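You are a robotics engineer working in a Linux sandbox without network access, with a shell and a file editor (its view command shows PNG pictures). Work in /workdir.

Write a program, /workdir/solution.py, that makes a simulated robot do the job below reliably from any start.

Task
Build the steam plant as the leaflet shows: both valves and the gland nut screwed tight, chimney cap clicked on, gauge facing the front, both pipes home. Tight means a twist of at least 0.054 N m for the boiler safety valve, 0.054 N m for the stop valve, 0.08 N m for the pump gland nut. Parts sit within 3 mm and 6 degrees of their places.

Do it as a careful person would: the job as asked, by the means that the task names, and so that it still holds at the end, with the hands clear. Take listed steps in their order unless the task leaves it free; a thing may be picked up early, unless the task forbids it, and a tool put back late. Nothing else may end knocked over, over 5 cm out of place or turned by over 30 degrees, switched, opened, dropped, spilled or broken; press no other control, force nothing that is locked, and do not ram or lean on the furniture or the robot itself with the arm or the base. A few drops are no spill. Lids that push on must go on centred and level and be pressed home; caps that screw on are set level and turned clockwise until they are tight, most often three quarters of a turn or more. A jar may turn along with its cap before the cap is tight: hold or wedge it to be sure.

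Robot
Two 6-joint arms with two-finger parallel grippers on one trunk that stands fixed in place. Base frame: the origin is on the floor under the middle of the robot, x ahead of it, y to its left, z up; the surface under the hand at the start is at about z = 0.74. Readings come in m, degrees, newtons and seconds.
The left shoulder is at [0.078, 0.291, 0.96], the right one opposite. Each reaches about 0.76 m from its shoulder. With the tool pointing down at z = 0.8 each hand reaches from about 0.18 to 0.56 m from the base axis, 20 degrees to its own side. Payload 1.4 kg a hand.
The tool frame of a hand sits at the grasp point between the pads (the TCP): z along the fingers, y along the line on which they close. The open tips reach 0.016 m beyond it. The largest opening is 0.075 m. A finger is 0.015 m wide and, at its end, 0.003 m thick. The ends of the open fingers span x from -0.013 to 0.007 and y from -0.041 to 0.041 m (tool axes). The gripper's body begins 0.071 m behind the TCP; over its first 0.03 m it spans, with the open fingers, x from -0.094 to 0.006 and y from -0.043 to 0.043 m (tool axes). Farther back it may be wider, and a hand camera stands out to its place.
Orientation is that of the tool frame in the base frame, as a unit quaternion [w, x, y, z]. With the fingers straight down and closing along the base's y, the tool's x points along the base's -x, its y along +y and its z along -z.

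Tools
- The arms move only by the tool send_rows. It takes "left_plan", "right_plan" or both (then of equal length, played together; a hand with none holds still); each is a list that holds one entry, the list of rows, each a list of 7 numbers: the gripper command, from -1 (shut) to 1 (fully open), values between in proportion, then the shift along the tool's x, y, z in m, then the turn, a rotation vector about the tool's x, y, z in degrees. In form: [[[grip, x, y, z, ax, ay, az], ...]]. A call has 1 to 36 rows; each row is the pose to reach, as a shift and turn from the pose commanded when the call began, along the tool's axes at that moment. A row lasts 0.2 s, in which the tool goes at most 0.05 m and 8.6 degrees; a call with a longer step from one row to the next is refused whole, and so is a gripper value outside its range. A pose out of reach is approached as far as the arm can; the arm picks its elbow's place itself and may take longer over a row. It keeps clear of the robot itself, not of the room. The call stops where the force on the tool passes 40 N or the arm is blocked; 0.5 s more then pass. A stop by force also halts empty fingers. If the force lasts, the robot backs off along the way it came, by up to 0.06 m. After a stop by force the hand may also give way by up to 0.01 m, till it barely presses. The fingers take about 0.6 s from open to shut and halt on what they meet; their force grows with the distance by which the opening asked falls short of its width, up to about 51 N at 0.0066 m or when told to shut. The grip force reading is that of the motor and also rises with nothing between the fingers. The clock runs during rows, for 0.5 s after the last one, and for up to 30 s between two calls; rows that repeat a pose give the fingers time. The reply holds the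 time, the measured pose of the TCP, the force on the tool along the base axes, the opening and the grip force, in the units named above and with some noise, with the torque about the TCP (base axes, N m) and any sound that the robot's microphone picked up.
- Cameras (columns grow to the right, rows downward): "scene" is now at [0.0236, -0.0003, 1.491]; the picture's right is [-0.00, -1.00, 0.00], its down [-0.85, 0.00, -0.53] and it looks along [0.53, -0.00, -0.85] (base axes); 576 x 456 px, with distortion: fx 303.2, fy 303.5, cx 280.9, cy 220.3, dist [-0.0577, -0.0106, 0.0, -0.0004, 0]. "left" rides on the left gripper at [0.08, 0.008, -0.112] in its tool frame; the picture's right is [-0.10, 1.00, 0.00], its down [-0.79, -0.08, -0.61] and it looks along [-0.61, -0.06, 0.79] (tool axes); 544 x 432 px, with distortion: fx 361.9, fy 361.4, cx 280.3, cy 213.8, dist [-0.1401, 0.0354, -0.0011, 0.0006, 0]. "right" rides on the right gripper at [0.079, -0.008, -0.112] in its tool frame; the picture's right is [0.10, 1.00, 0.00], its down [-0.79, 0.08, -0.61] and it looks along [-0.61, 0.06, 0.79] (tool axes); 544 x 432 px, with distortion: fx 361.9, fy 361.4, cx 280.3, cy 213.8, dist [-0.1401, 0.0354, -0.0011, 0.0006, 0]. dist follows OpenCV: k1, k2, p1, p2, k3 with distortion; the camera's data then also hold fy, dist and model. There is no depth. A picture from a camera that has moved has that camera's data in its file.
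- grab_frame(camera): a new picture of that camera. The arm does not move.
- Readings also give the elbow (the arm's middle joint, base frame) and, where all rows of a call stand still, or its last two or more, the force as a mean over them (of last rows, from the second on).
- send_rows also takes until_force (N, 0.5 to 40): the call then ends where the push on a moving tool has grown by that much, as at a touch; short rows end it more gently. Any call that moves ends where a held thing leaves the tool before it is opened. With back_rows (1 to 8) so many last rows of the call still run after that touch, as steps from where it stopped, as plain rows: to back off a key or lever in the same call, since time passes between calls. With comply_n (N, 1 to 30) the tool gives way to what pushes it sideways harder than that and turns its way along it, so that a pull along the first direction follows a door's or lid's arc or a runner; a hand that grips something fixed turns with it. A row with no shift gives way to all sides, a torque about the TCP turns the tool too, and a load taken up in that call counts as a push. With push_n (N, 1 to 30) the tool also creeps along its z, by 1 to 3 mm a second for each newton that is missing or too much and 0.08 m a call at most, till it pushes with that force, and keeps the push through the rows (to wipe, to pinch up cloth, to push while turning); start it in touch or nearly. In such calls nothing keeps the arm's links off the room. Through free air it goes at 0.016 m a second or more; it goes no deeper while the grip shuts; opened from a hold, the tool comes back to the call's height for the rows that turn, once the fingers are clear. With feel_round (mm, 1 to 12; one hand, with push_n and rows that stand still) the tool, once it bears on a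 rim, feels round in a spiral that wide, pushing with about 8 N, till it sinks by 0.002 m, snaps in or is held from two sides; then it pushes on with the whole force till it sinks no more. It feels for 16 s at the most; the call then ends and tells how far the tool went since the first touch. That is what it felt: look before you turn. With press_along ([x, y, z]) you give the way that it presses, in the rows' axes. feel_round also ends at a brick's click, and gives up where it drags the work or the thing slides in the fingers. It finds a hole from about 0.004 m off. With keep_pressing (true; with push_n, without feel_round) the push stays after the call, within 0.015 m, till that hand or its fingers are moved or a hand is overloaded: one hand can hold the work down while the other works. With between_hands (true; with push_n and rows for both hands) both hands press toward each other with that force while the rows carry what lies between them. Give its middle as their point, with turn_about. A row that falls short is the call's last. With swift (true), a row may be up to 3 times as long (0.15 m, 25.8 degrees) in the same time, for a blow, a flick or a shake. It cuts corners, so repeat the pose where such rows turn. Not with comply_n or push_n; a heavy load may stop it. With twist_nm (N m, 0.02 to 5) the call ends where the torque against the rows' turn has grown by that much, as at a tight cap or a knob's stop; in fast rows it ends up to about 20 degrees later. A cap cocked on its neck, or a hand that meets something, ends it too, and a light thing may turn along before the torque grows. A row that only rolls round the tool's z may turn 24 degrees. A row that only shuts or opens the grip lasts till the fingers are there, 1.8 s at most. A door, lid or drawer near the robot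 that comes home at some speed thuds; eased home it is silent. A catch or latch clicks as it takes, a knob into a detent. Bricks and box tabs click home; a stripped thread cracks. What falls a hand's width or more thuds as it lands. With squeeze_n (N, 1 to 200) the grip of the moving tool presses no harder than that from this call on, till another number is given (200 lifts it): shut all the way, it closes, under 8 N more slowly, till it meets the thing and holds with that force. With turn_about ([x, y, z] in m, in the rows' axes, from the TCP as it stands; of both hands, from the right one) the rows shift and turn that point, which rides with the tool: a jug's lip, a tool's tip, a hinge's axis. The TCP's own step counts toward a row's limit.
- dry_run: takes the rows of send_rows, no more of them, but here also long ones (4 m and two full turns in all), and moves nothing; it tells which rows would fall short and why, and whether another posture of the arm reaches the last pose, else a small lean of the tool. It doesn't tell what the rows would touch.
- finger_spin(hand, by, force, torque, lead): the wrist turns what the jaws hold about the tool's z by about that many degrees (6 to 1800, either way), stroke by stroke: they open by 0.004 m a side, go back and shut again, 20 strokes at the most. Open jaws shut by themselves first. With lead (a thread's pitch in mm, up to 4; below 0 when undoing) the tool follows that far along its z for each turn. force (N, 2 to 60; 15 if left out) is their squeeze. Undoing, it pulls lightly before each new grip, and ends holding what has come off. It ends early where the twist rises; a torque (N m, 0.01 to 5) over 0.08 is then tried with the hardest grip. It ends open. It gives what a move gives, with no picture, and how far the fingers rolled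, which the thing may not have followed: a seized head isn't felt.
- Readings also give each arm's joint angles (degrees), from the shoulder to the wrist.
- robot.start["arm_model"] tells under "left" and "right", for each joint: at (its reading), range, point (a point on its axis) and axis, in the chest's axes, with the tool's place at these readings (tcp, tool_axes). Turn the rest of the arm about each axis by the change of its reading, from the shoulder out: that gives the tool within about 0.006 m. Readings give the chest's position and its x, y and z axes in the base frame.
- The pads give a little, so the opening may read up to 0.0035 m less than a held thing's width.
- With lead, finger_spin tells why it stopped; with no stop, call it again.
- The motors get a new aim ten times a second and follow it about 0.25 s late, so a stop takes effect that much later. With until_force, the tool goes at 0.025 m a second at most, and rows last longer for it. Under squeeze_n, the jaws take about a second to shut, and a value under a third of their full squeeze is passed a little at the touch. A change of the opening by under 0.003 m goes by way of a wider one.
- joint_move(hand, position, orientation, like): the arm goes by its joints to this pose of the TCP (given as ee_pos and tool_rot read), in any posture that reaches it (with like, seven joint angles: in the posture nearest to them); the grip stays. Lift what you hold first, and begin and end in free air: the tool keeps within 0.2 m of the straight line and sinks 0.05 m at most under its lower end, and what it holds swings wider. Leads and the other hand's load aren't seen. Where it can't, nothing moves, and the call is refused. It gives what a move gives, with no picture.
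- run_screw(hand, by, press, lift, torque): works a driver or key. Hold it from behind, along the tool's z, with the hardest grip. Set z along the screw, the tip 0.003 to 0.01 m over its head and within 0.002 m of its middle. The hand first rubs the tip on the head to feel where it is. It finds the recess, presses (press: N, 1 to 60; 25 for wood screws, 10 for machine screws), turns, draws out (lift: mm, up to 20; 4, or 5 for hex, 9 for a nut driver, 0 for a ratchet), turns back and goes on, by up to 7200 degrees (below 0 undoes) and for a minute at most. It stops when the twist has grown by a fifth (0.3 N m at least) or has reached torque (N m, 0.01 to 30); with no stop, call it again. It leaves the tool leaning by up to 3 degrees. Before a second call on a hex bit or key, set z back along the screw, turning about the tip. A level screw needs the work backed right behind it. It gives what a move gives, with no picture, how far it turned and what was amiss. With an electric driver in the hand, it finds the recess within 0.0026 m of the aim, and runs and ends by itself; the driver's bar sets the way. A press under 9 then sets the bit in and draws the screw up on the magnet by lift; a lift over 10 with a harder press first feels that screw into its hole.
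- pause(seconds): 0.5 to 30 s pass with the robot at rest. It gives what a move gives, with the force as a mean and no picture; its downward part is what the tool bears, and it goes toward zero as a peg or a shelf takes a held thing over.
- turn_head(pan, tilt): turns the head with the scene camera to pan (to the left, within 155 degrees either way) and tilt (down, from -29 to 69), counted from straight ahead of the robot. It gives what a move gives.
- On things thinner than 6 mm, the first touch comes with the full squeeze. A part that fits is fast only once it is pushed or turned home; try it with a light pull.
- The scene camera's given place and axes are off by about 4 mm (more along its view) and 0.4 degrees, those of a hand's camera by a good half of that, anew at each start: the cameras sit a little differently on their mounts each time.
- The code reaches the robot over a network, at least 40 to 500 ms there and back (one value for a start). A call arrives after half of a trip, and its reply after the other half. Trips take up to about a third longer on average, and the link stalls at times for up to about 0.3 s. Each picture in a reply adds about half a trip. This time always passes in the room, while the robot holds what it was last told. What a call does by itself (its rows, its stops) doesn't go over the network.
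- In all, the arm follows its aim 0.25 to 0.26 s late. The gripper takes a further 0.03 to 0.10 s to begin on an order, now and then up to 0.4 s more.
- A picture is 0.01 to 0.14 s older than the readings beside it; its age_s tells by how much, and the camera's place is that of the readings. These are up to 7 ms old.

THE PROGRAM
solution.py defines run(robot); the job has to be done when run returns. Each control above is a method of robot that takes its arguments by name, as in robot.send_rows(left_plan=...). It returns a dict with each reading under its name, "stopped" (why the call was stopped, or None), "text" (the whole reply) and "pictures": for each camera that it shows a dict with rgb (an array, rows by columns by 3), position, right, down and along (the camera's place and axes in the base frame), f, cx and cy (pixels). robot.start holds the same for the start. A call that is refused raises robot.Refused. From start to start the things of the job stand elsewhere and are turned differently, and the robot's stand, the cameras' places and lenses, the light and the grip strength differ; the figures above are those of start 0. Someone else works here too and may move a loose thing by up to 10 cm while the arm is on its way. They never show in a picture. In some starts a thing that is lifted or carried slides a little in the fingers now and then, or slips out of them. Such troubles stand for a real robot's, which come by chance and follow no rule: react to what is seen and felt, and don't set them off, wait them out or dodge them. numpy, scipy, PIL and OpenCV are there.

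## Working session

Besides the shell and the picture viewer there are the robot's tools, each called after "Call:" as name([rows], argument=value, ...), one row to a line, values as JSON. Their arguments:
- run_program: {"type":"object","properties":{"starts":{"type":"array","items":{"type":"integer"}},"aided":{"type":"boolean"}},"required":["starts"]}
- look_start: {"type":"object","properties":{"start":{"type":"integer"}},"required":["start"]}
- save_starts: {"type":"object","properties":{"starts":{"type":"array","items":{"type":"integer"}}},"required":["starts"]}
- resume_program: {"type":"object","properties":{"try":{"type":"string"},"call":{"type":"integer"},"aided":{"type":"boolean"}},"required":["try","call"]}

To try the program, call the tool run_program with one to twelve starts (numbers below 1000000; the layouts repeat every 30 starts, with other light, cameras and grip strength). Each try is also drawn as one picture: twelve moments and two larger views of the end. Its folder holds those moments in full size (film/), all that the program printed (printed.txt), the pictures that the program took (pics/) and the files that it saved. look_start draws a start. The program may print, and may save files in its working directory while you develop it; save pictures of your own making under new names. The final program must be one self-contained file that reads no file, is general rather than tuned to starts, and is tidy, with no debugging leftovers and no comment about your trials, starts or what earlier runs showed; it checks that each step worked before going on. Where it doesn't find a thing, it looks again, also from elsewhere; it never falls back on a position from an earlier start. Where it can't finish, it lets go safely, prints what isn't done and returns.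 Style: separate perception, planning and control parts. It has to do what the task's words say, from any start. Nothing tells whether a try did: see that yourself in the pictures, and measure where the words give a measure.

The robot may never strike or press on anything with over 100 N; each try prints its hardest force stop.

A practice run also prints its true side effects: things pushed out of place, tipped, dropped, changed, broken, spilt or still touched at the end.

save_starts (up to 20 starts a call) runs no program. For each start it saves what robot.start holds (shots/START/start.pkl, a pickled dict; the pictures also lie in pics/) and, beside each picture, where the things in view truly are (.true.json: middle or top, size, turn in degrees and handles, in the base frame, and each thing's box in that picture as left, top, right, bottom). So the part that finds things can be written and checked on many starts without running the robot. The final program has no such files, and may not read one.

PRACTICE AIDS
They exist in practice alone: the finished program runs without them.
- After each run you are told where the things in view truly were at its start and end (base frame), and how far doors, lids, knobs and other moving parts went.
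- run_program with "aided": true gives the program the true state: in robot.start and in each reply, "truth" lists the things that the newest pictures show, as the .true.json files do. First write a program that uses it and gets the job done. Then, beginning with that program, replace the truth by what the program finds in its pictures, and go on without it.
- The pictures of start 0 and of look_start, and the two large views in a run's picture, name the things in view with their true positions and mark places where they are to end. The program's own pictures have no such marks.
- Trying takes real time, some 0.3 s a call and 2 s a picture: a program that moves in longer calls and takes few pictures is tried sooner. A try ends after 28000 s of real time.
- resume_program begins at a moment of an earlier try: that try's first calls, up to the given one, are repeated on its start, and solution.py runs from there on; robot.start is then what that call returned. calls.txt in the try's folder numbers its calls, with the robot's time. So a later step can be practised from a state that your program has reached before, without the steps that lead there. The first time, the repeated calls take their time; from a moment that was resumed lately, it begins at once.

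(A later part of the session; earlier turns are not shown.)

```bash
cd /workdir; ls -R runs/004_start0; cat runs/004_start0/calls.txt; grep -v "^right_\|^left_\|^chest" runs/004_start0/printed.txt | cut -c1-900
```

```text
runs/004_start0:
calls.txt
film
film.png
pics
printed.txt
solution.py

runs/004_start0/film:
00_0s.png
01_0s.png
02_0s.png
03_6s.png
04_6s.png
05_6s.png
06_6s.png
07_6s.png
08_6s.png
09_9s.png
10_9s.png
11_9s.png

runs/004_start0/pics:
000_left.json
000_left.png
000_right.json
000_right.png
000_scene.json
000_scene.png
002_left.json
002_left.png
004_left.json
004_left.png
006_left.json
006_left.png
1 1.1 s joint_move
2 1.4 s grab_frame
3 2.6 s joint_move
4 2.9 s grab_frame
5 4.4 s joint_move
6 4.6 s grab_frame
7 5.7 s send_rows
8 5.9 s dry_run
9 7.1 s pause
10 8.5 s turn_head
/workdir/runs/004_start0 ['.link', 'solution.py', 'printed.txt', 'pics'] 2 3.13.15 (main, Aug  5 2026, 12:25:43) [GCC 15.3.0] True
['Refused', '_answer', '_n', 'start']
[{'name': 'gas burner', 'centre': [0.38, 0.395, 0.754], 'size': [0.034, 0.034, 0.018], 'yaw': 16.0, 'tilt': 18, 'foot_top_z': [0.739, 0.769]}, {'name': 'firebox', 'centre': [0.475, 0.369, 0.775], 'size': [0.057, 0.086, 0.052], 'yaw': -29.0, 'tilt': 0, 'foot_top_z': [0.749, 0.801]}, {'name': 'upright boiler', 'centre': [0.601, 0.37, 0.799], 'size': [0.072, 0.086, 0.1], 'yaw': -64.0, 'tilt': 0, 'foot_top_z': [0.749, 0.849]}, {'name': 'tall chimney', 'centre': [0.576, 0.239, 0.786], 'size': [0.019, 0.019, 0.074], 'yaw': -175.0, 'tilt': 0, 'foot_top_z': [0.749, 0.823]}, {'name': 'small boiler gauge', 'centre': [0.385, 0.085, 0.779], 'size': [0.032, 0.014, 0.055], 'yaw': -90.0, 'tilt': 0, 'foot_top_z': [0.752, 0.807]}, {'name': 'feed pump', 'centre': [0.562, -0.228, 0.785], 'size': [0.054, 0.052, 0.073], 'yaw': 144.0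, 'tilt': 0, 'foot_top_z': [0.749, 0.822]}, {'name': 'pump ram', 'centre': [0
--- joint_move 0.68 [] ['stopped', 'text', 't', 'left_ee_pos', 'left_tool_rot', 'left_contact_force', 'left_torque', 'left_finger_gap', 'left_grip_force', 'left_joint angles', 'left_elbow', 'right_ee_pos', 'right_tool_rot', 'right_contact_force', 'right_torque', 'right_finger_gap', 'right_grip_force', 'right_joint angles', 'right_elbow', 'chest position', 'chest axes', 'head pan, tilt', 'truth', 'pictures']
t: 1.1
head pan, tilt: [-0.3, 57.9]
--- grab_frame 0.83 ['left'] ['stopped', 'text', 'taken', 'truth', 'pictures']
taken
--- joint_move 0.67 [] ['stopped', 'text', 't', 'left_ee_pos', 'left_tool_rot', 'left_contact_force', 'left_torque', 'left_finger_gap', 'left_grip_force', 'left_joint angles', 'left_elbow', 'right_ee_pos', 'right_tool_rot', 'right_contact_force', 'right_torque', 'right_finger_gap', 'right_grip_force', 'right_joint angles', 'right_elbow', 'chest position', 'chest axes', 'head pan, tilt', 'truth', 'pictures']
t: 2.6
head pan, tilt: [-0.3, 57.9]
--- grab_frame 0.7 ['left'] ['stopped', 'text', 'taken', 'truth', 'pictures']
taken
--- joint_move 0.88 [] ['stopped', 'text', 't', 'left_ee_pos', 'left_tool_rot', 'left_contact_force', 'left_torque', 'left_finger_gap', 'left_grip_force', 'left_joint angles', 'left_elbow', 'right_ee_pos', 'right_tool_rot', 'right_contact_force', 'right_torque', 'right_finger_gap', 'right_grip_force', 'right_joint angles', 'right_elbow', 'chest position', 'chest axes', 'head pan, tilt', 'truth', 'pictures']
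t: 4.4
head pan, tilt: [-0.3, 57.9]
--- grab_frame 0.66 ['left'] ['stopped', 'text', 'taken', 'truth', 'pictures']
taken
--- send_rows 0.66 [] ['stopped', 'text', 't', 'left_ee_pos', 'left_tool_rot', 'left_contact_force', 'left_torque', 'left_finger_gap', 'left_grip_force', 'left_joint angles', 'left_elbow', 'right_ee_pos', 'right_tool_rot', 'right_contact_force', 'right_torque', 'right_finger_gap', 'right_grip_force', 'right_joint angles', 'right_elbow', "left joints allow a turn about the tool's z of", 'chest position', 'chest axes', 'head pan, tilt', 'truth', 'pictures']
t: 5.7
left joints allow a turn about the tool's z of: [150.0, -90.0]
head pan, tilt: [-0.3, 57.9]
--- dry_run 0.45 [] ['stopped', 'text', 'left hand would fall short', 'truth', 'pictures']
left hand would fall short: row 1 (row 1: the arm is stretched; short by 0.407 m and 0.0 degrees; no clear posture reaches the last pose from here)
--- pause 0.55 [] ['stopped', 'text', 't', 'left_ee_pos', 'left_tool_rot', 'left_contact_force', 'left_mean force', 'left_torque', 'left_finger_gap', 'left_grip_force', 'left_joint angles', 'left_elbow', 'right_ee_pos', 'right_tool_rot', 'right_contact_force', 'right_mean force', 'right_torque', 'right_finger_gap', 'right_grip_force', 'right_joint angles', 'right_elbow', 'chest position', 'chest axes', 'head pan, tilt', 'truth', 'pictures']
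t: 7.1
head pan, tilt: [-0.3, 57.9]
--- turn_head 0.52 [] ['stopped', 'text', 't', 'left_ee_pos', 'left_tool_rot', 'left_contact_force', 'left_torque', 'left_finger_gap', 'left_grip_force', 'left_joint angles', 'left_elbow', 'right_ee_pos', 'right_tool_rot', 'right_contact_force', 'right_torque', 'right_finger_gap', 'right_grip_force', 'right_joint angles', 'right_elbow', 'chest position', 'chest axes', 'head pan, tilt', 'truth', 'pictures']
t: 8.5
head pan, tilt: [0.0, 45.1]
```

```bash
cd /workdir; python3 -c "
import cv2,numpy as np
ims=[cv2.imread(f'runs/004_start0/pics/00{i}_left.png')[::-1,::-1] for i in (2,4,6)]
cv2.imwrite('/tmp/a.png',np.hstack(ims))
"
```

```text
(no output)
```

View /tmp/a.png

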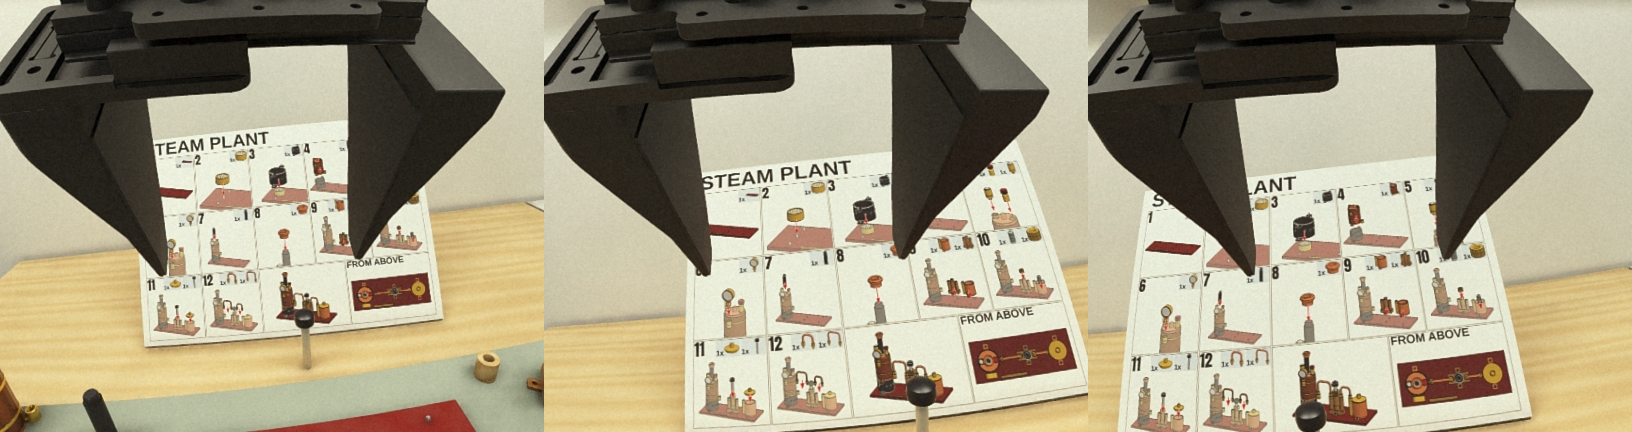

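View /workdir/runs/004_start0/film.png

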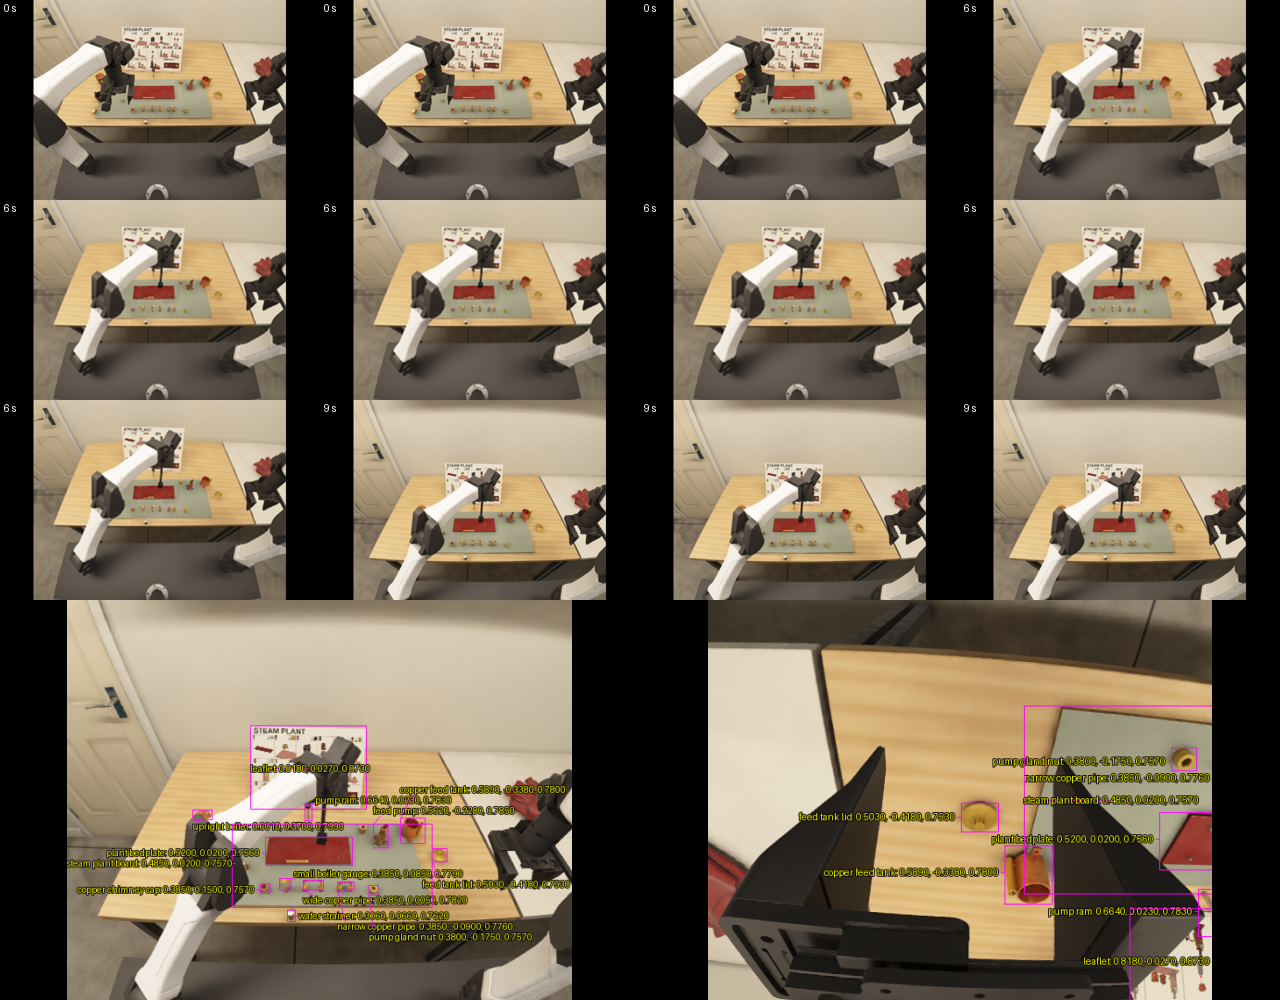

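```bash
cd /workdir; cat > dev/dl.py <<'E'
"""development helpers"""
import numpy as np, time, os, pickle
from scipy.spatial.transform import Rotation as Rot
def R_of(q): return Rot.from_quat([q[1],q[2],q[3],q[0]]).as_matrix()
def q_of(R):
    q=Rot.from_matrix(R).as_quat(); return [float(q[3]),float(q[0]),float(q[1]),float(q[2])]
DOWN=np.diag([-1.,1,-1])
def rz(a): return Rot.from_euler('z',a,degrees=True).as_matrix()
def ry(a): return Rot.from_euler('y',a,degrees=True).as_matrix()
def rx(a): return Rot.from_euler('x',a,degrees=True).as_matrix()
def tool(yaw,pitch): return rz(yaw)@ry(-pitch)@DOWN
CAM={'left':np.array([0.08,0.008,-0.112]),'right':np.array([0.079,-0.008,-0.112])}
AL={'left':np.array([-0.61,-0.06,0.79]),'right':np.array([-0.61,0.06,0.79])}
class D:
    def __init__(s,robot):
        s.r=robot; s.last=dict(robot.start); s.log=[]; s.n=0; s.truth={}
        s.upd(robot.start)
    def upd(s,r):
        for t in r.get('truth',[]): s.truth[t['name']]=t
    def call(s,name,**k):
        try: r=getattr(s.r,name)(**k)
        except s.r.Refused as e:
            print(name,'REFUSED',str(e)[:200]); return None
        s.upd(r)
        if 'left_ee_pos' in r: s.last=r
        if r['stopped']: print(name,'stopped',r['stopped'])
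        return r
    def jm(s,hand,p,R): return s.call('joint_move',hand=hand,position=[float(x) for x in p],orientation=q_of(R))
    def shot(s,cam,tag=''):
        r=s.call('grab_frame',camera=cam)
        s.log.append(dict(tag=tag,cam=cam,pic=r['pictures'][cam],truth=dict(s.truth),state={k:v for k,v in s.last.items() if k not in('pictures','truth','text')}))
        return r['pictures'][cam]
    def look(s,hand,target,yaw,pitch,dist,tag='',up=0.0):
        R=tool(yaw,pitch); a=R@AL[hand]
        p=np.array(target)-a*dist-R@CAM[hand]+np.array([0,0,up])
        if s.jm(hand,p,R) is None: return None
        s.call('pause',seconds=0.5)
        return s.shot(hand,tag)
    def save(s): pickle.dump(dict(log=s.log,start={k:v for k,v in s.r.start.items()}),open('log.pkl','wb'))
E
cat > solution.py <<'E'
import sys; sys.path.insert(0,'/workdir/dev')
from dl import *
def run(robot):
    t0=time.time(); print('wall',time.ctime())
    d=D(robot)
    d.jm('right',[0.25,-0.45,1.0],tool(0,0)); d.jm('left',[0.25,0.45,1.0],tool(0,0))
    d.call('turn_head',pan=0,tilt=45); d.shot('scene')
    for t in d.truth.values(): 
        if t['name'] in('leaflet','plant bedplate','steam plant board'): print(t)
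    L=d.truth['leaflet']; c=np.array(L['centre']); 
    for hand,ys in(('left',(0.12,0.04)),('right',(-0.12,-0.04))):
      for dy in ys:
        for dz in (0.07,0.0,-0.06):
            p=c+rz(L['yaw']+90)@np.array([dz*0.35,dy,dz])
            d.look(hand,p,-10 if hand=='left' else 10,32,0.2,'leaf')
      d.jm(hand,[0.25,0.45 if hand=='left' else -0.45,1.0],tool(0,0))
    d.save(); print('wall',time.ctime())
E
```

```text
(no output)
```

Call:
run_program(starts=[9,12,25], aided=true)

```text
start 9: the program crashed; ended at 5 s after 4 calls; force stops 0; side effects: none; picture: runs/005_start9/film.png
truly, at the start (base frame, m): gas burner middle [0.373, -0.049, 0.758], turned -176.0 degrees; firebox middle [0.291, 0.359, 0.775], turned -121.0 degrees; upright boiler middle [0.482, 0.337, 0.799], turned 88.0 degrees; tall chimney middle [0.54, 0.27, 0.786], turned -95.0 degrees; small boiler gauge middle [0.335, 0.135, 0.779], turned -90.0 degrees; feed pump middle [0.379, -0.414, 0.776], turned -129.0 degrees; pump ram middle [0.291, -0.006, 0.755], turned -52.0 degrees; copper feed tank middle [0.419, -0.211, 0.78], turned 3.0 degrees; water strainer middle [0.408, -0.339, 0.762], turned 23.0 degrees; feed tank lid middle [0.266, -0.226, 0.758], turned 49.0 degrees; wide copper pipe middle [0.335, 0.055, 0.782], turned -90.0 degrees; narrow copper pipe middle [0.335, -0.04, 0.776], turned -90.0 degrees; boiler safety valve middle [0.405, 0.27, 0.767], turned -90.0 degrees; stop valve middle [0.482, 0.251, 0.763], turned 37.0 degrees; copper chimney cap middle [0.335, 0.2, 0.757], turned -90.0 degrees; pump gland nut middle [0.346, -0.121, 0.757], turned 129.0 degrees
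truly, at the end (base frame, m): gas burner middle [0.373, -0.049, 0.758], turned -176.0 degrees; firebox middle [0.291, 0.359, 0.775], turned -121.0 degrees; upright boiler middle [0.482, 0.337, 0.799], turned 88.0 degrees; tall chimney middle [0.54, 0.27, 0.786], turned -95.0 degrees; small boiler gauge middle [0.335, 0.135, 0.779], turned -90.0 degrees; feed pump middle [0.379, -0.414, 0.776], turned -129.0 degrees; pump ram middle [0.291, -0.006, 0.755], turned -52.0 degrees; copper feed tank middle [0.419, -0.211, 0.78], turned 3.0 degrees; water strainer middle [0.408, -0.339, 0.762], turned 23.0 degrees; feed tank lid middle [0.266, -0.226, 0.758], turned 49.0 degrees; wide copper pipe middle [0.335, 0.055, 0.782], turned -90.0 degrees; narrow copper pipe middle [0.335, -0.04, 0.776], turned -90.0 degrees; boiler safety valve middle [0.405, 0.27, 0.767], turned -90.0 degrees; stop valve middle [0.482, 0.251, 0.763], turned 37.0 degrees; copper chimney cap middle [0.335, 0.2, 0.757], turned -90.0 degrees; pump gland nut middle [0.346, -0.121, 0.757], turned 129.0 degrees
wall Wed Dec 23 00:11:04 2026
Traceback (most recent call last):
  File "solution.py", line 10, in run
    L=d.truth['leaflet']; c=np.array(L['centre']);
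      ~~~~~~~^^^^^^^^^^^
KeyError: 'leaflet'

start 12: the program crashed; ended at 5 s after 4 calls; force stops 0; side effects: none; picture: runs/005_start12/film.png
truly, at the start (base frame, m): gas burner middle [0.577, 0.196, 0.758], turned 113.0 degrees; firebox middle [0.406, 0.513, 0.766], turned 104.0 degrees; upright boiler middle [0.477, 0.391, 0.799], turned 115.0 degrees; tall chimney middle [0.548, 0.272, 0.786], turned 19.0 degrees; small boiler gauge middle [0.335, 0.135, 0.779], turned -90.0 degrees; feed pump middle [0.475, -0.235, 0.785], turned -39.0 degrees; pump ram middle [0.28, 0.025, 0.754], turned 145.0 degrees; copper feed tank middle [0.645, -0.252, 0.771], turned 20.0 degrees; water strainer middle [0.459, -0.324, 0.762], turned -83.0 degrees; feed tank lid middle [0.324, -0.298, 0.76], turned -107.0 degrees; wide copper pipe middle [0.335, 0.055, 0.782], turned -90.0 degrees; narrow copper pipe middle [0.335, -0.04, 0.776], turned -90.0 degrees; boiler safety valve middle [0.405, 0.27, 0.767], turned -90.0 degrees; stop valve middle [0.47, 0.27, 0.763], turned -90.0 degrees; copper chimney cap middle [0.333, 0.212, 0.757], turned 39.0 degrees; pump gland nut middle [0.33, -0.125, 0.757], turned -90.0 degrees
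truly, at the end (base frame, m): gas burner middle [0.577, 0.196, 0.758], turned 113.0 degrees; firebox middle [0.406, 0.513, 0.766], turned 104.0 degrees; upright boiler middle [0.477, 0.391, 0.799], turned 115.0 degrees; tall chimney middle [0.548, 0.272, 0.786], turned 19.0 degrees; small boiler gauge middle [0.335, 0.135, 0.779], turned -90.0 degrees; feed pump middle [0.475, -0.235, 0.785], turned -39.0 degrees; pump ram middle [0.28, 0.025, 0.754], turned 145.0 degrees; copper feed tank middle [0.645, -0.252, 0.771], turned 20.0 degrees; water strainer middle [0.459, -0.324, 0.762], turned -83.0 degrees; feed tank lid middle [0.324, -0.298, 0.76], turned -107.0 degrees; wide copper pipe middle [0.335, 0.055, 0.782], turned -90.0 degrees; narrow copper pipe middle [0.335, -0.04, 0.776], turned -90.0 degrees; boiler safety valve middle [0.405, 0.27, 0.767], turned -90.0 degrees; stop valve middle [0.47, 0.27, 0.763], turned -90.0 degrees; copper chimney cap middle [0.333, 0.212, 0.757], turned 39.0 degrees; pump gland nut middle [0.33, -0.125, 0.757], turned -90.0 degrees
wall Wed Dec 23 00:11:04 2026
Traceback (most recent call last):
  File "solution.py", line 10, in run
    L=d.truth['leaflet']; c=np.array(L['centre']);
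      ~~~~~~~^^^^^^^^^^^
KeyError: 'leaflet'

start 25: the program crashed; ended at 5 s after 4 calls; force stops 0; side effects: none; picture: runs/005_start25/film.png
truly, at the start (base frame, m): gas burner middle [0.273, 0.233, 0.754], turned -113.0 degrees; firebox middle [0.364, 0.469, 0.775], turned -116.0 degrees; upright boiler middle [0.558, 0.443, 0.799], turned 122.0 degrees; tall chimney middle [0.54, 0.32, 0.786], turned -95.0 degrees; small boiler gauge middle [0.335, 0.185, 0.779], turned -90.0 degrees; feed pump middle [0.606, -0.156, 0.782], turned -90.0 degrees; pump ram middle [0.293, -0.13, 0.755], turned -72.0 degrees; copper feed tank middle [0.398, -0.334, 0.771], turned 165.0 degrees; water strainer middle [0.549, -0.266, 0.762], turned 167.0 degrees; feed tank lid middle [0.27, -0.267, 0.753], turned 169.0 degrees; wide copper pipe middle [0.335, 0.105, 0.782], turned -90.0 degrees; narrow copper pipe middle [0.335, 0.01, 0.776], turned -90.0 degrees; boiler safety valve middle [0.395, 0.355, 0.757], turned -168.0 degrees; stop valve middle [0.47, 0.32, 0.763], turned -90.0 degrees; copper chimney cap middle [0.343, 0.264, 0.757], turned -116.0 degrees; pump gland nut middle [0.33, -0.075, 0.757], turned -90.0 degrees
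truly, at the end (base frame, m): gas burner middle [0.273, 0.233, 0.754], turned -113.0 degrees; firebox middle [0.364, 0.469, 0.775], turned -116.0 degrees; upright boiler middle [0.558, 0.443, 0.799], turned 122.0 degrees; tall chimney middle [0.54, 0.32, 0.786], turned -95.0 degrees; small boiler gauge middle [0.335, 0.185, 0.779], turned -90.0 degrees; feed pump middle [0.606, -0.156, 0.782], turned -90.0 degrees; pump ram middle [0.293, -0.13, 0.755], turned -72.0 degrees; copper feed tank middle [0.398, -0.334, 0.771], turned 165.0 degrees; water strainer middle [0.549, -0.266, 0.762], turned 167.0 degrees; feed tank lid middle [0.27, -0.267, 0.753], turned 169.0 degrees; wide copper pipe middle [0.335, 0.105, 0.782], turned -90.0 degrees; narrow copper pipe middle [0.335, 0.01, 0.776], turned -90.0 degrees; boiler safety valve middle [0.395, 0.355, 0.757], turned -168.0 degrees; stop valve middle [0.47, 0.32, 0.763], turned -90.0 degrees; copper chimney cap middle [0.343, 0.264, 0.757], turned -116.0 degrees; pump gland nut middle [0.33, -0.075, 0.757], turned -90.0 degrees
wall Wed Dec 23 00:11:05 2026
Traceback (most recent call last):
  File "solution.py", line 10, in run
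    L=d.truth['leaflet']; c=np.array(L['centre']);
      ~~~~~~~^^^^^^^^^^^
KeyError: 'leaflet'
```

```bash
cd /workdir; cat > solution.py <<'E'
import sys; sys.path.insert(0,'/workdir/dev')
from dl import *
def run(robot):
    d=D(robot)
    d.jm('right',[0.25,-0.45,1.0],tool(0,0)); d.jm('left',[0.25,0.45,1.0],tool(0,0))
    d.call('turn_head',pan=0,tilt=45); d.shot('scene')
    c=np.array(d.truth['wide copper pipe']['centre'])+[0.43,0.02,0.09]
    for hand,ys in(('left',(0.12,0.04)),('right',(-0.12,-0.04))):
      for dy in ys:
        for dz in (0.07,0.0,-0.06):
            p=c+np.array([dz*0.35,dy,dz])
            d.look(hand,p,-10 if hand=='left' else 10,32,0.21,'leaf')
      d.jm(hand,[0.25,0.45 if hand=='left' else -0.45,1.0],tool(0,0))
    d.save()
E
```

```text
(no output)
```

Call:
run_program(starts=[9], aided=true)

```text
start 9: the program ran to its end; ended at 9 s after 18 calls; force stops 0; side effects: none; picture: runs/006_start9/film.png
truly, at the start (base frame, m): gas burner middle [0.373, -0.049, 0.758], turned -176.0 degrees; firebox middle [0.291, 0.359, 0.775], turned -121.0 degrees; upright boiler middle [0.482, 0.337, 0.799], turned 88.0 degrees; tall chimney middle [0.54, 0.27, 0.786], turned -95.0 degrees; small boiler gauge middle [0.335, 0.135, 0.779], turned -90.0 degrees; feed pump middle [0.379, -0.414, 0.776], turned -129.0 degrees; pump ram middle [0.291, -0.006, 0.755], turned -52.0 degrees; copper feed tank middle [0.419, -0.211, 0.78], turned 3.0 degrees; water strainer middle [0.408, -0.339, 0.762], turned 23.0 degrees; feed tank lid middle [0.266, -0.226, 0.758], turned 49.0 degrees; wide copper pipe middle [0.335, 0.055, 0.782], turned -90.0 degrees; narrow copper pipe middle [0.335, -0.04, 0.776], turned -90.0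 degrees; boiler safety valve middle [0.405, 0.27, 0.767], turned -90.0 degrees; stop valve middle [0.482, 0.251, 0.763], turned 37.0 degrees; copper chimney cap middle [0.335, 0.2, 0.757], turned -90.0 degrees; pump gland nut middle [0.346, -0.121, 0.757], turned 129.0 degrees
truly, at the end (base frame, m): gas burner middle [0.373, -0.049, 0.758], turned -176.0 degrees; firebox middle [0.291, 0.359, 0.775], turned -121.0 degrees; upright boiler middle [0.482, 0.337, 0.799], turned 88.0 degrees; tall chimney middle [0.54, 0.27, 0.786], turned -95.0 degrees; small boiler gauge middle [0.335, 0.135, 0.779], turned -90.0 degrees; feed pump middle [0.379, -0.414, 0.776], turned -129.0 degrees; pump ram middle [0.291, -0.006, 0.755], turned -52.0 degrees; copper feed tank middle [0.419, -0.211, 0.78], turned 3.0 degrees; water strainer middle [0.408, -0.339, 0.762], turned 23.0 degrees; feed tank lid middle [0.266, -0.226, 0.758], turned 49.0 degrees; wide copper pipe middle [0.335, 0.055, 0.782], turned -90.0 degrees; narrow copper pipe middle [0.335, -0.04, 0.776], turned -90.0 degrees; boiler safety valve middle [0.405, 0.27, 0.767], turned -90.0 degrees; stop valve middle [0.482, 0.251, 0.763], turned 37.0 degrees; copper chimney cap middle [0.335, 0.2, 0.757], turned -90.0 degrees; pump gland nut middle [0.346, -0.121, 0.757], turned 129.0 degrees
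joint_move REFUSED it found no way there; nothing moved
joint_move REFUSED it found no way there; nothing moved
joint_move REFUSED it found no way there; nothing moved
joint_move REFUSED it found no way there; nothing moved
joint_move REFUSED it found no way there; nothing moved
joint_move REFUSED it found no way there; nothing moved
joint_move REFUSED it found no way there; nothing moved
joint_move REFUSED it found no way there; nothing moved
joint_move REFUSED it found no way there; nothing moved
joint_move REFUSED it found no way there; nothing moved
joint_move REFUSED it found no way there; nothing moved
joint_move REFUSED it found no way there; nothing moved
```

```bash
cd /workdir; d=$(ls -d runs/*_start9 | tail -1); cat $d/printed.txt; python3 -c "
import cv2,numpy as np,pickle
L=pickle.load(open('$d/log.pkl','rb'))['log']
ims=[e['pic']['rgb'][::-1,::-1,::-1] for e in L if e['tag']=='leaf']
print(len(ims))
while len(ims)%3: ims.append(ims[0]*0)
cv2.imwrite('/tmp/a.png',np.vstack([np.hstack(ims[i:i+3]) for i in range(0,len(ims),3)]))
"
```

```text
joint_move REFUSED it found no way there; nothing moved
joint_move REFUSED it found no way there; nothing moved
joint_move REFUSED it found no way there; nothing moved
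joint_move REFUSED it found no way there; nothing moved
joint_move REFUSED it found no way there; nothing moved
joint_move REFUSED it found no way there; nothing moved
joint_move REFUSED it found no way there; nothing moved
joint_move REFUSED it found no way there; nothing moved
joint_move REFUSED it found no way there; nothing moved
joint_move REFUSED it found no way there; nothing moved
joint_move REFUSED it found no way there; nothing moved
joint_move REFUSED it found no way there; nothing moved
0Traceback (most recent call last):
  File "<string>", line 7, in <module>
    cv2.imwrite('/tmp/a.png',np.vstack([np.hstack(ims[i:i+3]) for i in range(0,len(ims),3)]))
                             ~~~~~~~~~^^^^^^^^^^^^^^^^^^^^^^^^^^^^^^^^^^^^^^^^^^^^^^^^^^^^^^
    return _nx.concatenate(arrs, 0, dtype=dtype, casting=casting)
           ~~~~~~~~~~~~~~~^^^^^^^^^^^^^^^^^^^^^^^^^^^^^^^^^^^^^^^
ValueError: need at least one array to concatenate
```

View /tmp/a.png

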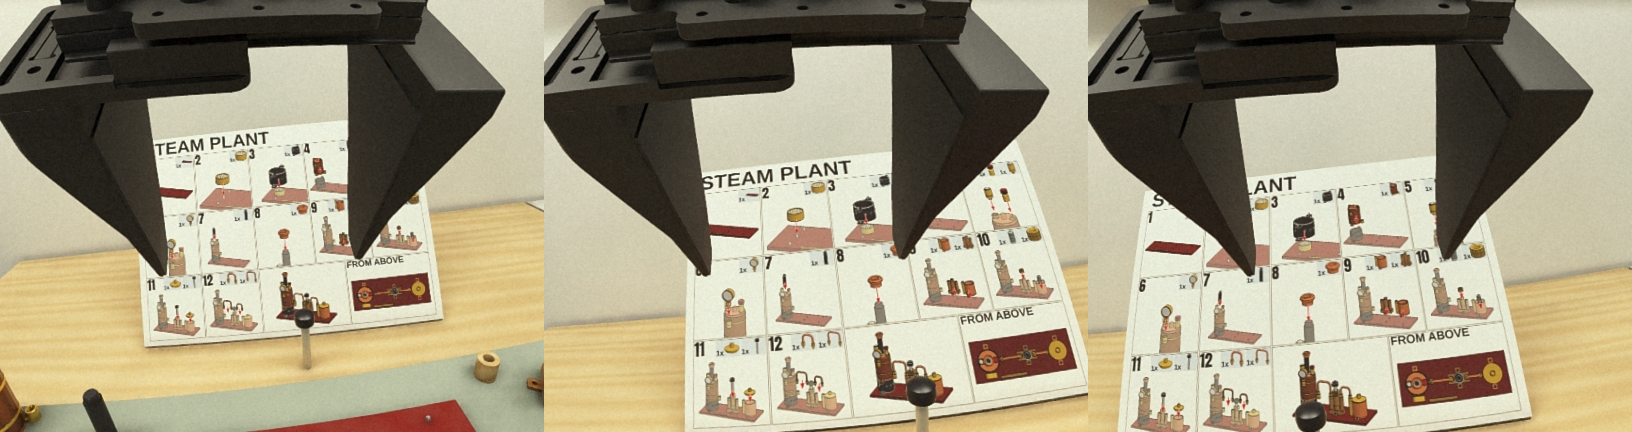

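```bash
cd /workdir; cat > dev/kin.py <<'E'
import numpy as np
from scipy.spatial.transform import Rotation as Rot
def rod(w):
    th=np.linalg.norm(w)
    if th<1e-12: return np.eye(3)
    k=w/th; K=np.array([[0,-k[2],k[1]],[k[2],0,-k[0]],[-k[1],k[0],0]])
    return np.eye(3)+np.sin(th)*K+(1-np.cos(th))*K@K
def logR(R): return Rot.from_matrix(R).as_rotvec()
IDX=[0,1,3,4,5,6]
class Kin:
    def __init__(s,start,hand):
        m=start['arm_model'][hand]; C=np.array(start['chest axes']).T; c=np.array(start['chest position'])
        s.q0=np.radians(np.array(m['at'])[IDX]); s.lim=np.radians(np.array(m['range'])[IDX])
        s.p=np.array(m['point'])[IDX]@C.T+c; a=np.array(m['axis'])[IDX]@C.T; s.a=a/np.linalg.norm(a,axis=1)[:,None]
        s.T0=np.eye(4); s.T0[:3,3]=C@m['tcp']+c
        u,_,vt=np.linalg.svd(C@np.array(m['tool_axes']).T); s.T0[:3,:3]=u@vt
    def fk(s,q,full=False):
        R=np.eye(3); t=np.zeros(3); P=[];A=[]
        for i in range(6):
            P.append(R@s.p[i]+t); A.append(R@s.a[i])
            Ri=rod(s.a[i]*(q[i]-s.q0[i])); t=t+R@(s.p[i]-Ri@s.p[i]); R=R@Ri
        T=np.eye(4); T[:3,:3]=R@s.T0[:3,:3]; T[:3,3]=R@s.T0[:3,3]+t
        return (T,np.array(P),np.array(A)) if full else T
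    def ik(s,T,q=None,margin=0.0,n=60):
        q=(s.q0 if q is None else q).copy()
        for _ in range(n):
            F,P,A=s.fk(q,True)
            e=np.r_[T[:3,3]-F[:3,3],0.2*logR(T[:3,:3]@F[:3,:3].T)]
            if np.linalg.norm(e)<1e-5: break
            J=np.vstack([np.cross(A,F[:3,3]-P).T,0.2*A.T])
            dq=np.linalg.solve(J.T@J+1e-5*np.eye(6),J.T@e); m=np.abs(dq).max()
            q=np.clip(q+dq*min(1,0.4/m),s.lim[:,0]+margin,s.lim[:,1]-margin)
        return q,np.linalg.norm(e)
def mk(R,p):
    T=np.eye(4); T[:3,:3]=R; T[:3,3]=p; return T
E
cat > /tmp/t.py <<'E'
import sys; sys.path.insert(0,'/workdir/dev')
from dl import *; from kin import *
np.set_printoptions(precision=4,suppress=True,linewidth=200)
s=pickle.load(open('/workdir/shots/0/start.pkl','rb'))
for h in('left','right'):
    k=Kin(s,h)
    T,P,A=k.fk(np.radians([0,0,90,90,90,0]),True); print(T);print(P);print(A)
k=Kin(s,'left')
for z in(0.76,0.85,0.95):
  for pitch in(-30,-15,0,15,30,45,60,90):
    ok=[]
    for r in np.arange(0.1,0.9,0.01):
        q,e=k.ik(mk(tool(0,pitch),[0.06+r,0.3,z]),np.radians([0,30,70,60,90,0]))
        if e<1e-3: ok.append(r)
    print(z,pitch,(round(min(ok),2),round(max(ok),2)) if ok else None)
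E
python3 /tmp/t.py
```

```text
[[-1.     -0.0005 -0.0003  0.2807]
 [-0.0005  1.     -0.0001  0.3   ]
 [ 0.0003 -0.0001 -1.      1.0437]
 [ 0.      0.      0.      1.    ]]
[[0.0598 0.2999 0.9191]
 [0.0798 0.2999 0.96  ]
 [0.0798 0.2999 1.224 ]
 [0.3248 0.3    1.284 ]
 [0.3643 0.3    1.2099]
 [0.3248 0.3001 1.1747]]
[[ 0.      0.     -1.    ]
 [-0.0005  1.      0.    ]
 [-0.0005  1.     -0.    ]
 [-0.0005  1.      0.    ]
 [ 1.      0.0005 -0.0002]
 [ 0.0003  0.0001  1.    ]]
[[-1.     -0.0003  0.0001  0.2811]
 [-0.0003  1.     -0.     -0.3   ]
 [-0.0001 -0.     -1.      1.0437]
 [ 0.      0.      0.      1.    ]]
[[ 0.06   -0.3001  0.9191]
 [ 0.0801 -0.3     0.96  ]
 [ 0.08   -0.3     1.2239]
 [ 0.325  -0.2999  1.284 ]
 [ 0.3645 -0.2999  1.21  ]
 [ 0.325  -0.3     1.1747]]
[[ 0.      0.      1.    ]
 [-0.0003  1.      0.    ]
 [-0.0003  1.      0.    ]
 [-0.0003  1.      0.    ]
 [-1.     -0.0003 -0.0001]
 [ 0.0001 -0.     -1.    ]]
0.76 -30 (np.float64(0.1), np.float64(0.35))
0.76 -15 (np.float64(0.1), np.float64(0.42))
0.76 0 (np.float64(0.1), np.float64(0.49))
0.76 15 (np.float64(0.12), np.float64(0.55))
0.76 30 (np.float64(0.19), np.float64(0.61))
0.76 45 (np.float64(0.25), np.float64(0.67))
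0.76 60 (np.float64(0.32), np.float64(0.72))
0.76 90 (np.float64(0.58), np.float64(0.75))
0.85 -30 (np.float64(0.1), np.float64(0.31))
0.85 -15 (np.float64(0.1), np.float64(0.39))
0.85 0 (np.float64(0.1), np.float64(0.47))
0.85 15 (np.float64(0.1), np.float64(0.53))
0.85 30 (np.float64(0.1), np.float64(0.6))
0.85 45 (np.float64(0.14), np.float64(0.66))
0.85 60 (np.float64(0.28), np.float64(0.72))
0.85 90 (np.float64(0.53), np.float64(0.77))
0.95 -30 (np.float64(0.1), np.float64(0.17))
0.95 -15 (np.float64(0.1), np.float64(0.3))
0.95 0 (np.float64(0.1), np.float64(0.41))
0.95 15 (np.float64(0.1), np.float64(0.5))
0.95 30 (np.float64(0.1), np.float64(0.56))
0.95 45 (np.float64(0.1), np.float64(0.63))
0.95 60 (np.float64(0.16), np.float64(0.7))
0.95 90 (np.float64(0.34), np.float64(0.77))
```

```bash
cd /workdir; cat >> dev/dl.py <<'E'
from kin import *
def look2(d,hand,target,az,pitch,dist,tag,zmin=0.83,off=0.0):
    """az: view azimuth relative to the radial direction"""
    k=Kin(d.r.start,hand); b=k.p[0]
    yaw=np.degrees(np.arctan2(target[1]-b[1],target[0]-b[0]))+az
    R=tool(yaw,pitch); a=R@AL[hand]; up=R@np.array([0.79,0,0.61])
    a=a*np.cos(np.radians(off))+up*np.sin(np.radians(off))
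    for dd in np.arange(dist,dist+0.2,0.01):
        p=np.array(target)-a*dd-R@CAM[hand]
        q,e=k.ik(mk(R,p),np.radians([0,30,70,60,90,0]),0.03)
        if e<1e-3 and p[2]>zmin and (p+R@CAM[hand])[2]>zmin+0.02: break
    else: print('no view',tag,az,pitch); return
    if d.jm(hand,p,R) is None: return None
    d.call('pause',seconds=0.5)
    return d.shot(hand,tag)
E
cat > solution.py <<'E'
import sys; sys.path.insert(0,'/workdir/dev')
from dl import *
def run(robot):
    d=D(robot)
    d.jm('right',[0.25,-0.45,1.0],tool(0,0)); d.jm('left',[0.25,0.45,1.0],tool(0,0))
    d.call('turn_head',pan=0,tilt=45); d.shot('scene')
    c=np.array(d.truth['wide copper pipe']['centre'])+[0.43,0.02,0.09]
    for hand,ys in(('left',(0.13,0.05)),('right',(-0.13,-0.05))):
      for dy in ys:
        for dz in (0.07,0.0,-0.06):
            p=c+np.array([dz*0.35,dy,dz])
            look2(d,hand,p,10 if hand=='left' else -10,52,0.19,'leaf',off=15)
      d.jm(hand,[0.25,0.45 if hand=='left' else -0.45,1.0],tool(0,0))
    d.save()
E
```

```text
(no output)
```

Call:
run_program(starts=[9], aided=true)

```text
start 9: the program ran to its end; ended at 41 s after 42 calls; force stops 0; side effects: none; picture: runs/007_start9/film.png
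truly, at the start (base frame, m): gas burner middle [0.373, -0.049, 0.758], turned -176.0 degrees; firebox middle [0.291, 0.359, 0.775], turned -121.0 degrees; upright boiler middle [0.482, 0.337, 0.799], turned 88.0 degrees; tall chimney middle [0.54, 0.27, 0.786], turned -95.0 degrees; small boiler gauge middle [0.335, 0.135, 0.779], turned -90.0 degrees; feed pump middle [0.379, -0.414, 0.776], turned -129.0 degrees; pump ram middle [0.291, -0.006, 0.755], turned -52.0 degrees; copper feed tank middle [0.419, -0.211, 0.78], turned 3.0 degrees; water strainer middle [0.408, -0.339, 0.762], turned 23.0 degrees; feed tank lid middle [0.266, -0.226, 0.758], turned 49.0 degrees; wide copper pipe middle [0.335, 0.055, 0.782], turned -90.0 degrees; narrow copper pipe middle [0.335, -0.04, 0.776], turned -90.0 degrees; boiler safety valve middle [0.405, 0.27, 0.767], turned -90.0 degrees; stop valve middle [0.482, 0.251, 0.763], turned 37.0 degrees; copper chimney cap middle [0.335, 0.2, 0.757], turned -90.0 degrees; pump gland nut middle [0.346, -0.121, 0.757], turned 129.0 degrees
truly, at the end (base frame, m): gas burner middle [0.373, -0.049, 0.758], turned -176.0 degrees; firebox middle [0.291, 0.359, 0.775], turned -121.0 degrees; upright boiler middle [0.482, 0.337, 0.799], turned 88.0 degrees; tall chimney middle [0.54, 0.27, 0.786], turned -95.0 degrees; small boiler gauge middle [0.335, 0.135, 0.779], turned -90.0 degrees; feed pump middle [0.379, -0.414, 0.776], turned -129.0 degrees; pump ram middle [0.291, -0.006, 0.755], turned -52.0 degrees; copper feed tank middle [0.419, -0.211, 0.78], turned 3.0 degrees; water strainer middle [0.408, -0.339, 0.762], turned 23.0 degrees; feed tank lid middle [0.266, -0.226, 0.758], turned 49.0 degrees; wide copper pipe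 middle [0.335, 0.055, 0.782], turned -90.0 degrees; narrow copper pipe middle [0.335, -0.04, 0.776], turned -90.0 degrees; boiler safety valve middle [0.405, 0.27, 0.767], turned -90.0 degrees; stop valve middle [0.482, 0.251, 0.763], turned 37.0 degrees; copper chimney cap middle [0.335, 0.2, 0.757], turned -90.0 degrees; pump gland nut middle [0.346, -0.121, 0.757], turned 129.0 degrees
```

```bash
cd /workdir; d=$(ls -d runs/*_start9 | tail -1); python3 -c "
import cv2,numpy as np,pickle
L=pickle.load(open('$d/log.pkl','rb'))['log']
ims=[e['pic']['rgb'][::-1,::-1,::-1][100:] for e in L if e['tag']=='leaf']
print(len(ims))
while len(ims)%3: ims.append(ims[0]*0)
cv2.imwrite('/tmp/a.png',np.vstack([np.hstack(ims[i:i+3]) for i in range(0,len(ims),3)]))
"
```

```text
12
```

View /tmp/a.png

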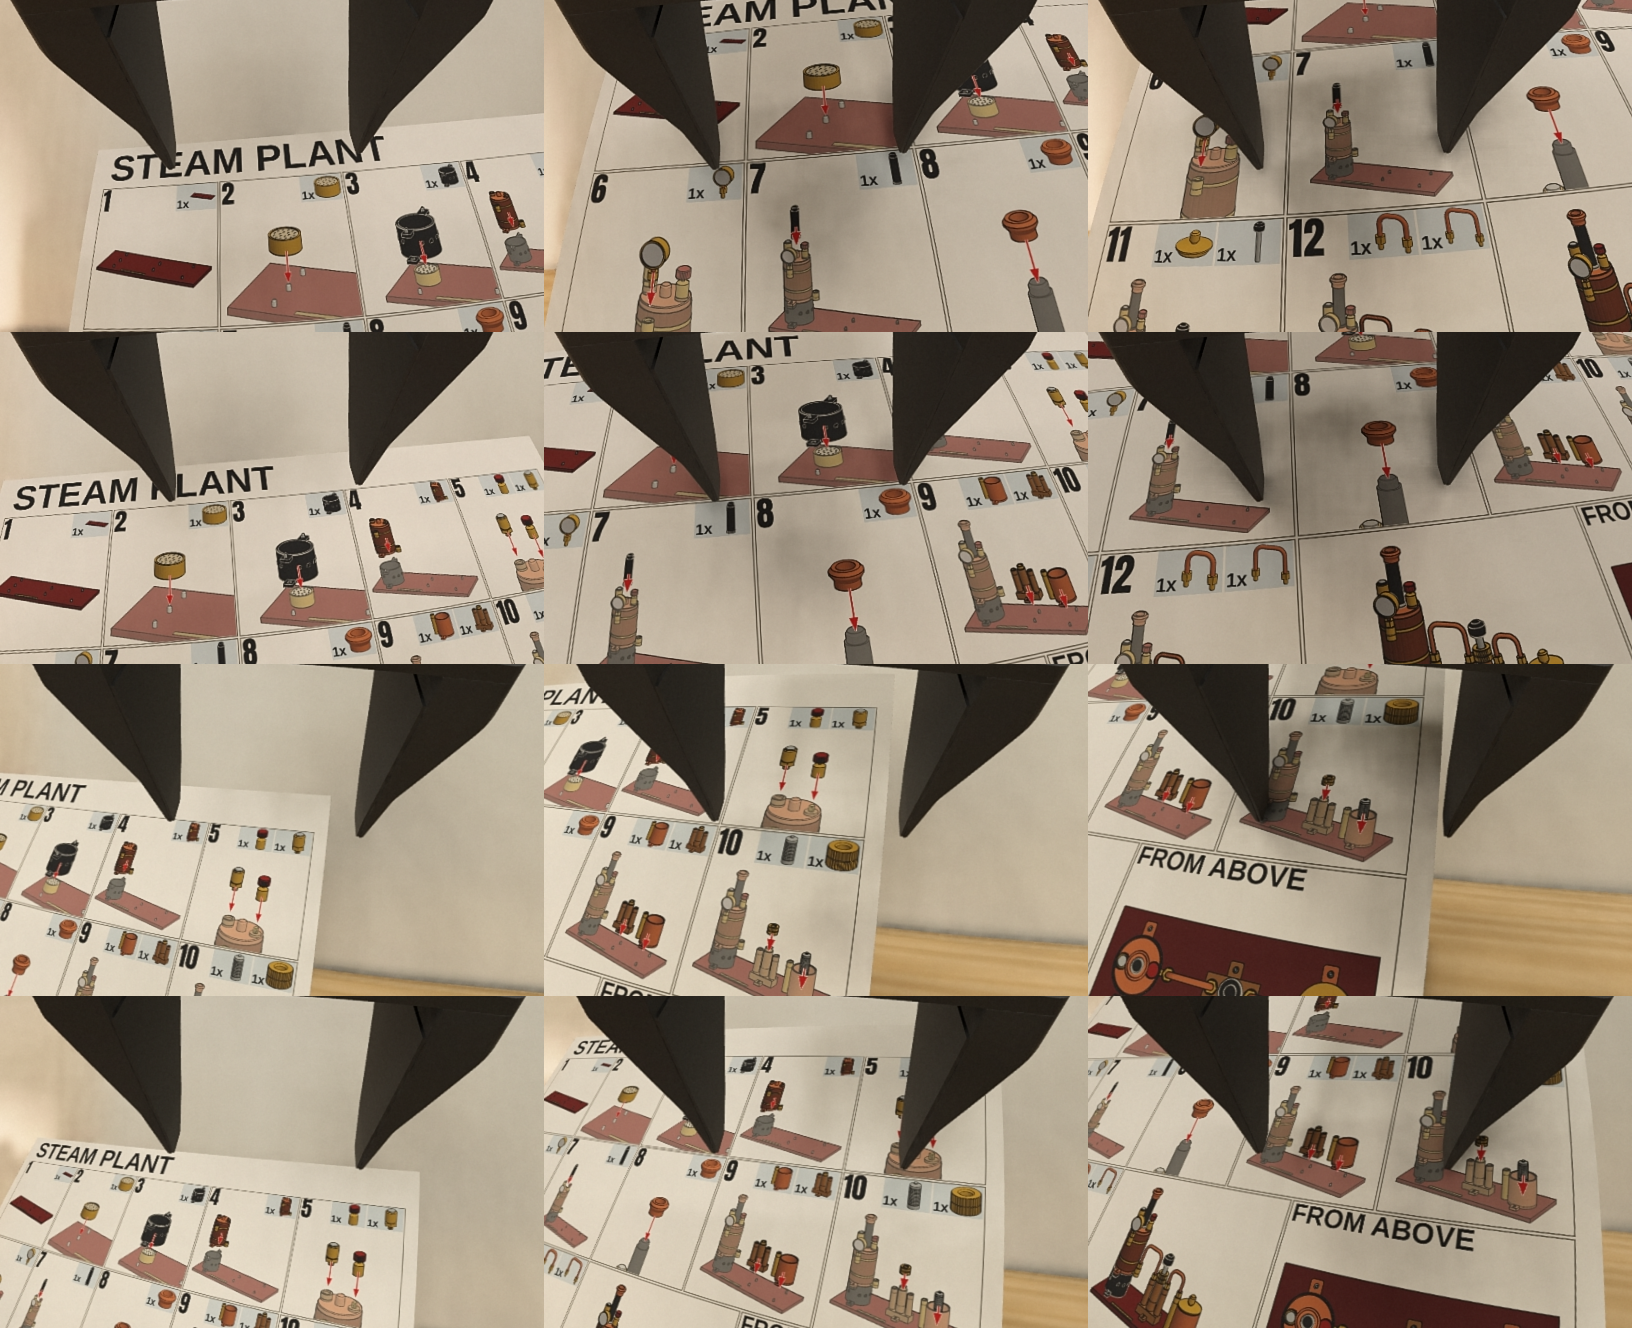

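```bash
cd /workdir; cat > solution.py <<'E'
import sys; sys.path.insert(0,'/workdir/dev')
from dl import *
def run(robot):
    d=D(robot)
    home={'left':[0.25,0.45,1.0],'right':[0.25,-0.45,1.0]}
    for h in home: d.jm(h,home[h],tool(0,0))
    d.call('turn_head',pan=0,tilt=48); d.shot('scene')
    c0=np.array(d.truth['wide copper pipe']['centre'])
    c=c0+[0.43,0.02,0.09]
    d.truth['bedL']={'centre':c0+[0.135,0.11,-0.02]}
    d.truth['bedM']={'centre':c0+[0.135,0.015,-0.02]}
    d.truth['bedR']={'centre':c0+[0.135,-0.08,-0.02]}
    d.truth['cup']={'centre':c0+[0.2,-0.165,-0.02]}
    names=[n for n in d.truth if n not in('leaflet','plant bedplate','steam plant board')]
    for hand,ys in(('left',(0.13,0.04)),('right',(-0.12,-0.03))):
      if c0[0]<0.34:
        for dy in ys:
            p=c+np.array([-0.035,dy,-0.1])
            look2(d,hand,p,10 if hand=='left' else -10,40,0.18,'leaf',off=0,zmin=0.79)
      for n in names:
        p=np.array(d.truth[n]['centre'])
        if (p[1]>0.02)!=(hand=='left'): continue
        for az,pitch,off in((0,0,0),(-55,22,0),(0,30,0),(55,22,0),(0,-25,0)):
            d.call('send_rows',**{hand+'_plan':[[[1,0,0,-0.04,0,0,0]]]})
            look2(d,hand,p,az,pitch,0.165,n,zmin=max(0.80,d.truth[n].get('foot_top_z',[0,0])[1]+0.0),off=off)
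      d.call('send_rows',**{hand+'_plan':[[[1,0,0,-0.04,0,0,0]]]})
      d.jm(hand,home[hand],tool(0,0))
    d.save()
E
```

```text
(no output)
```

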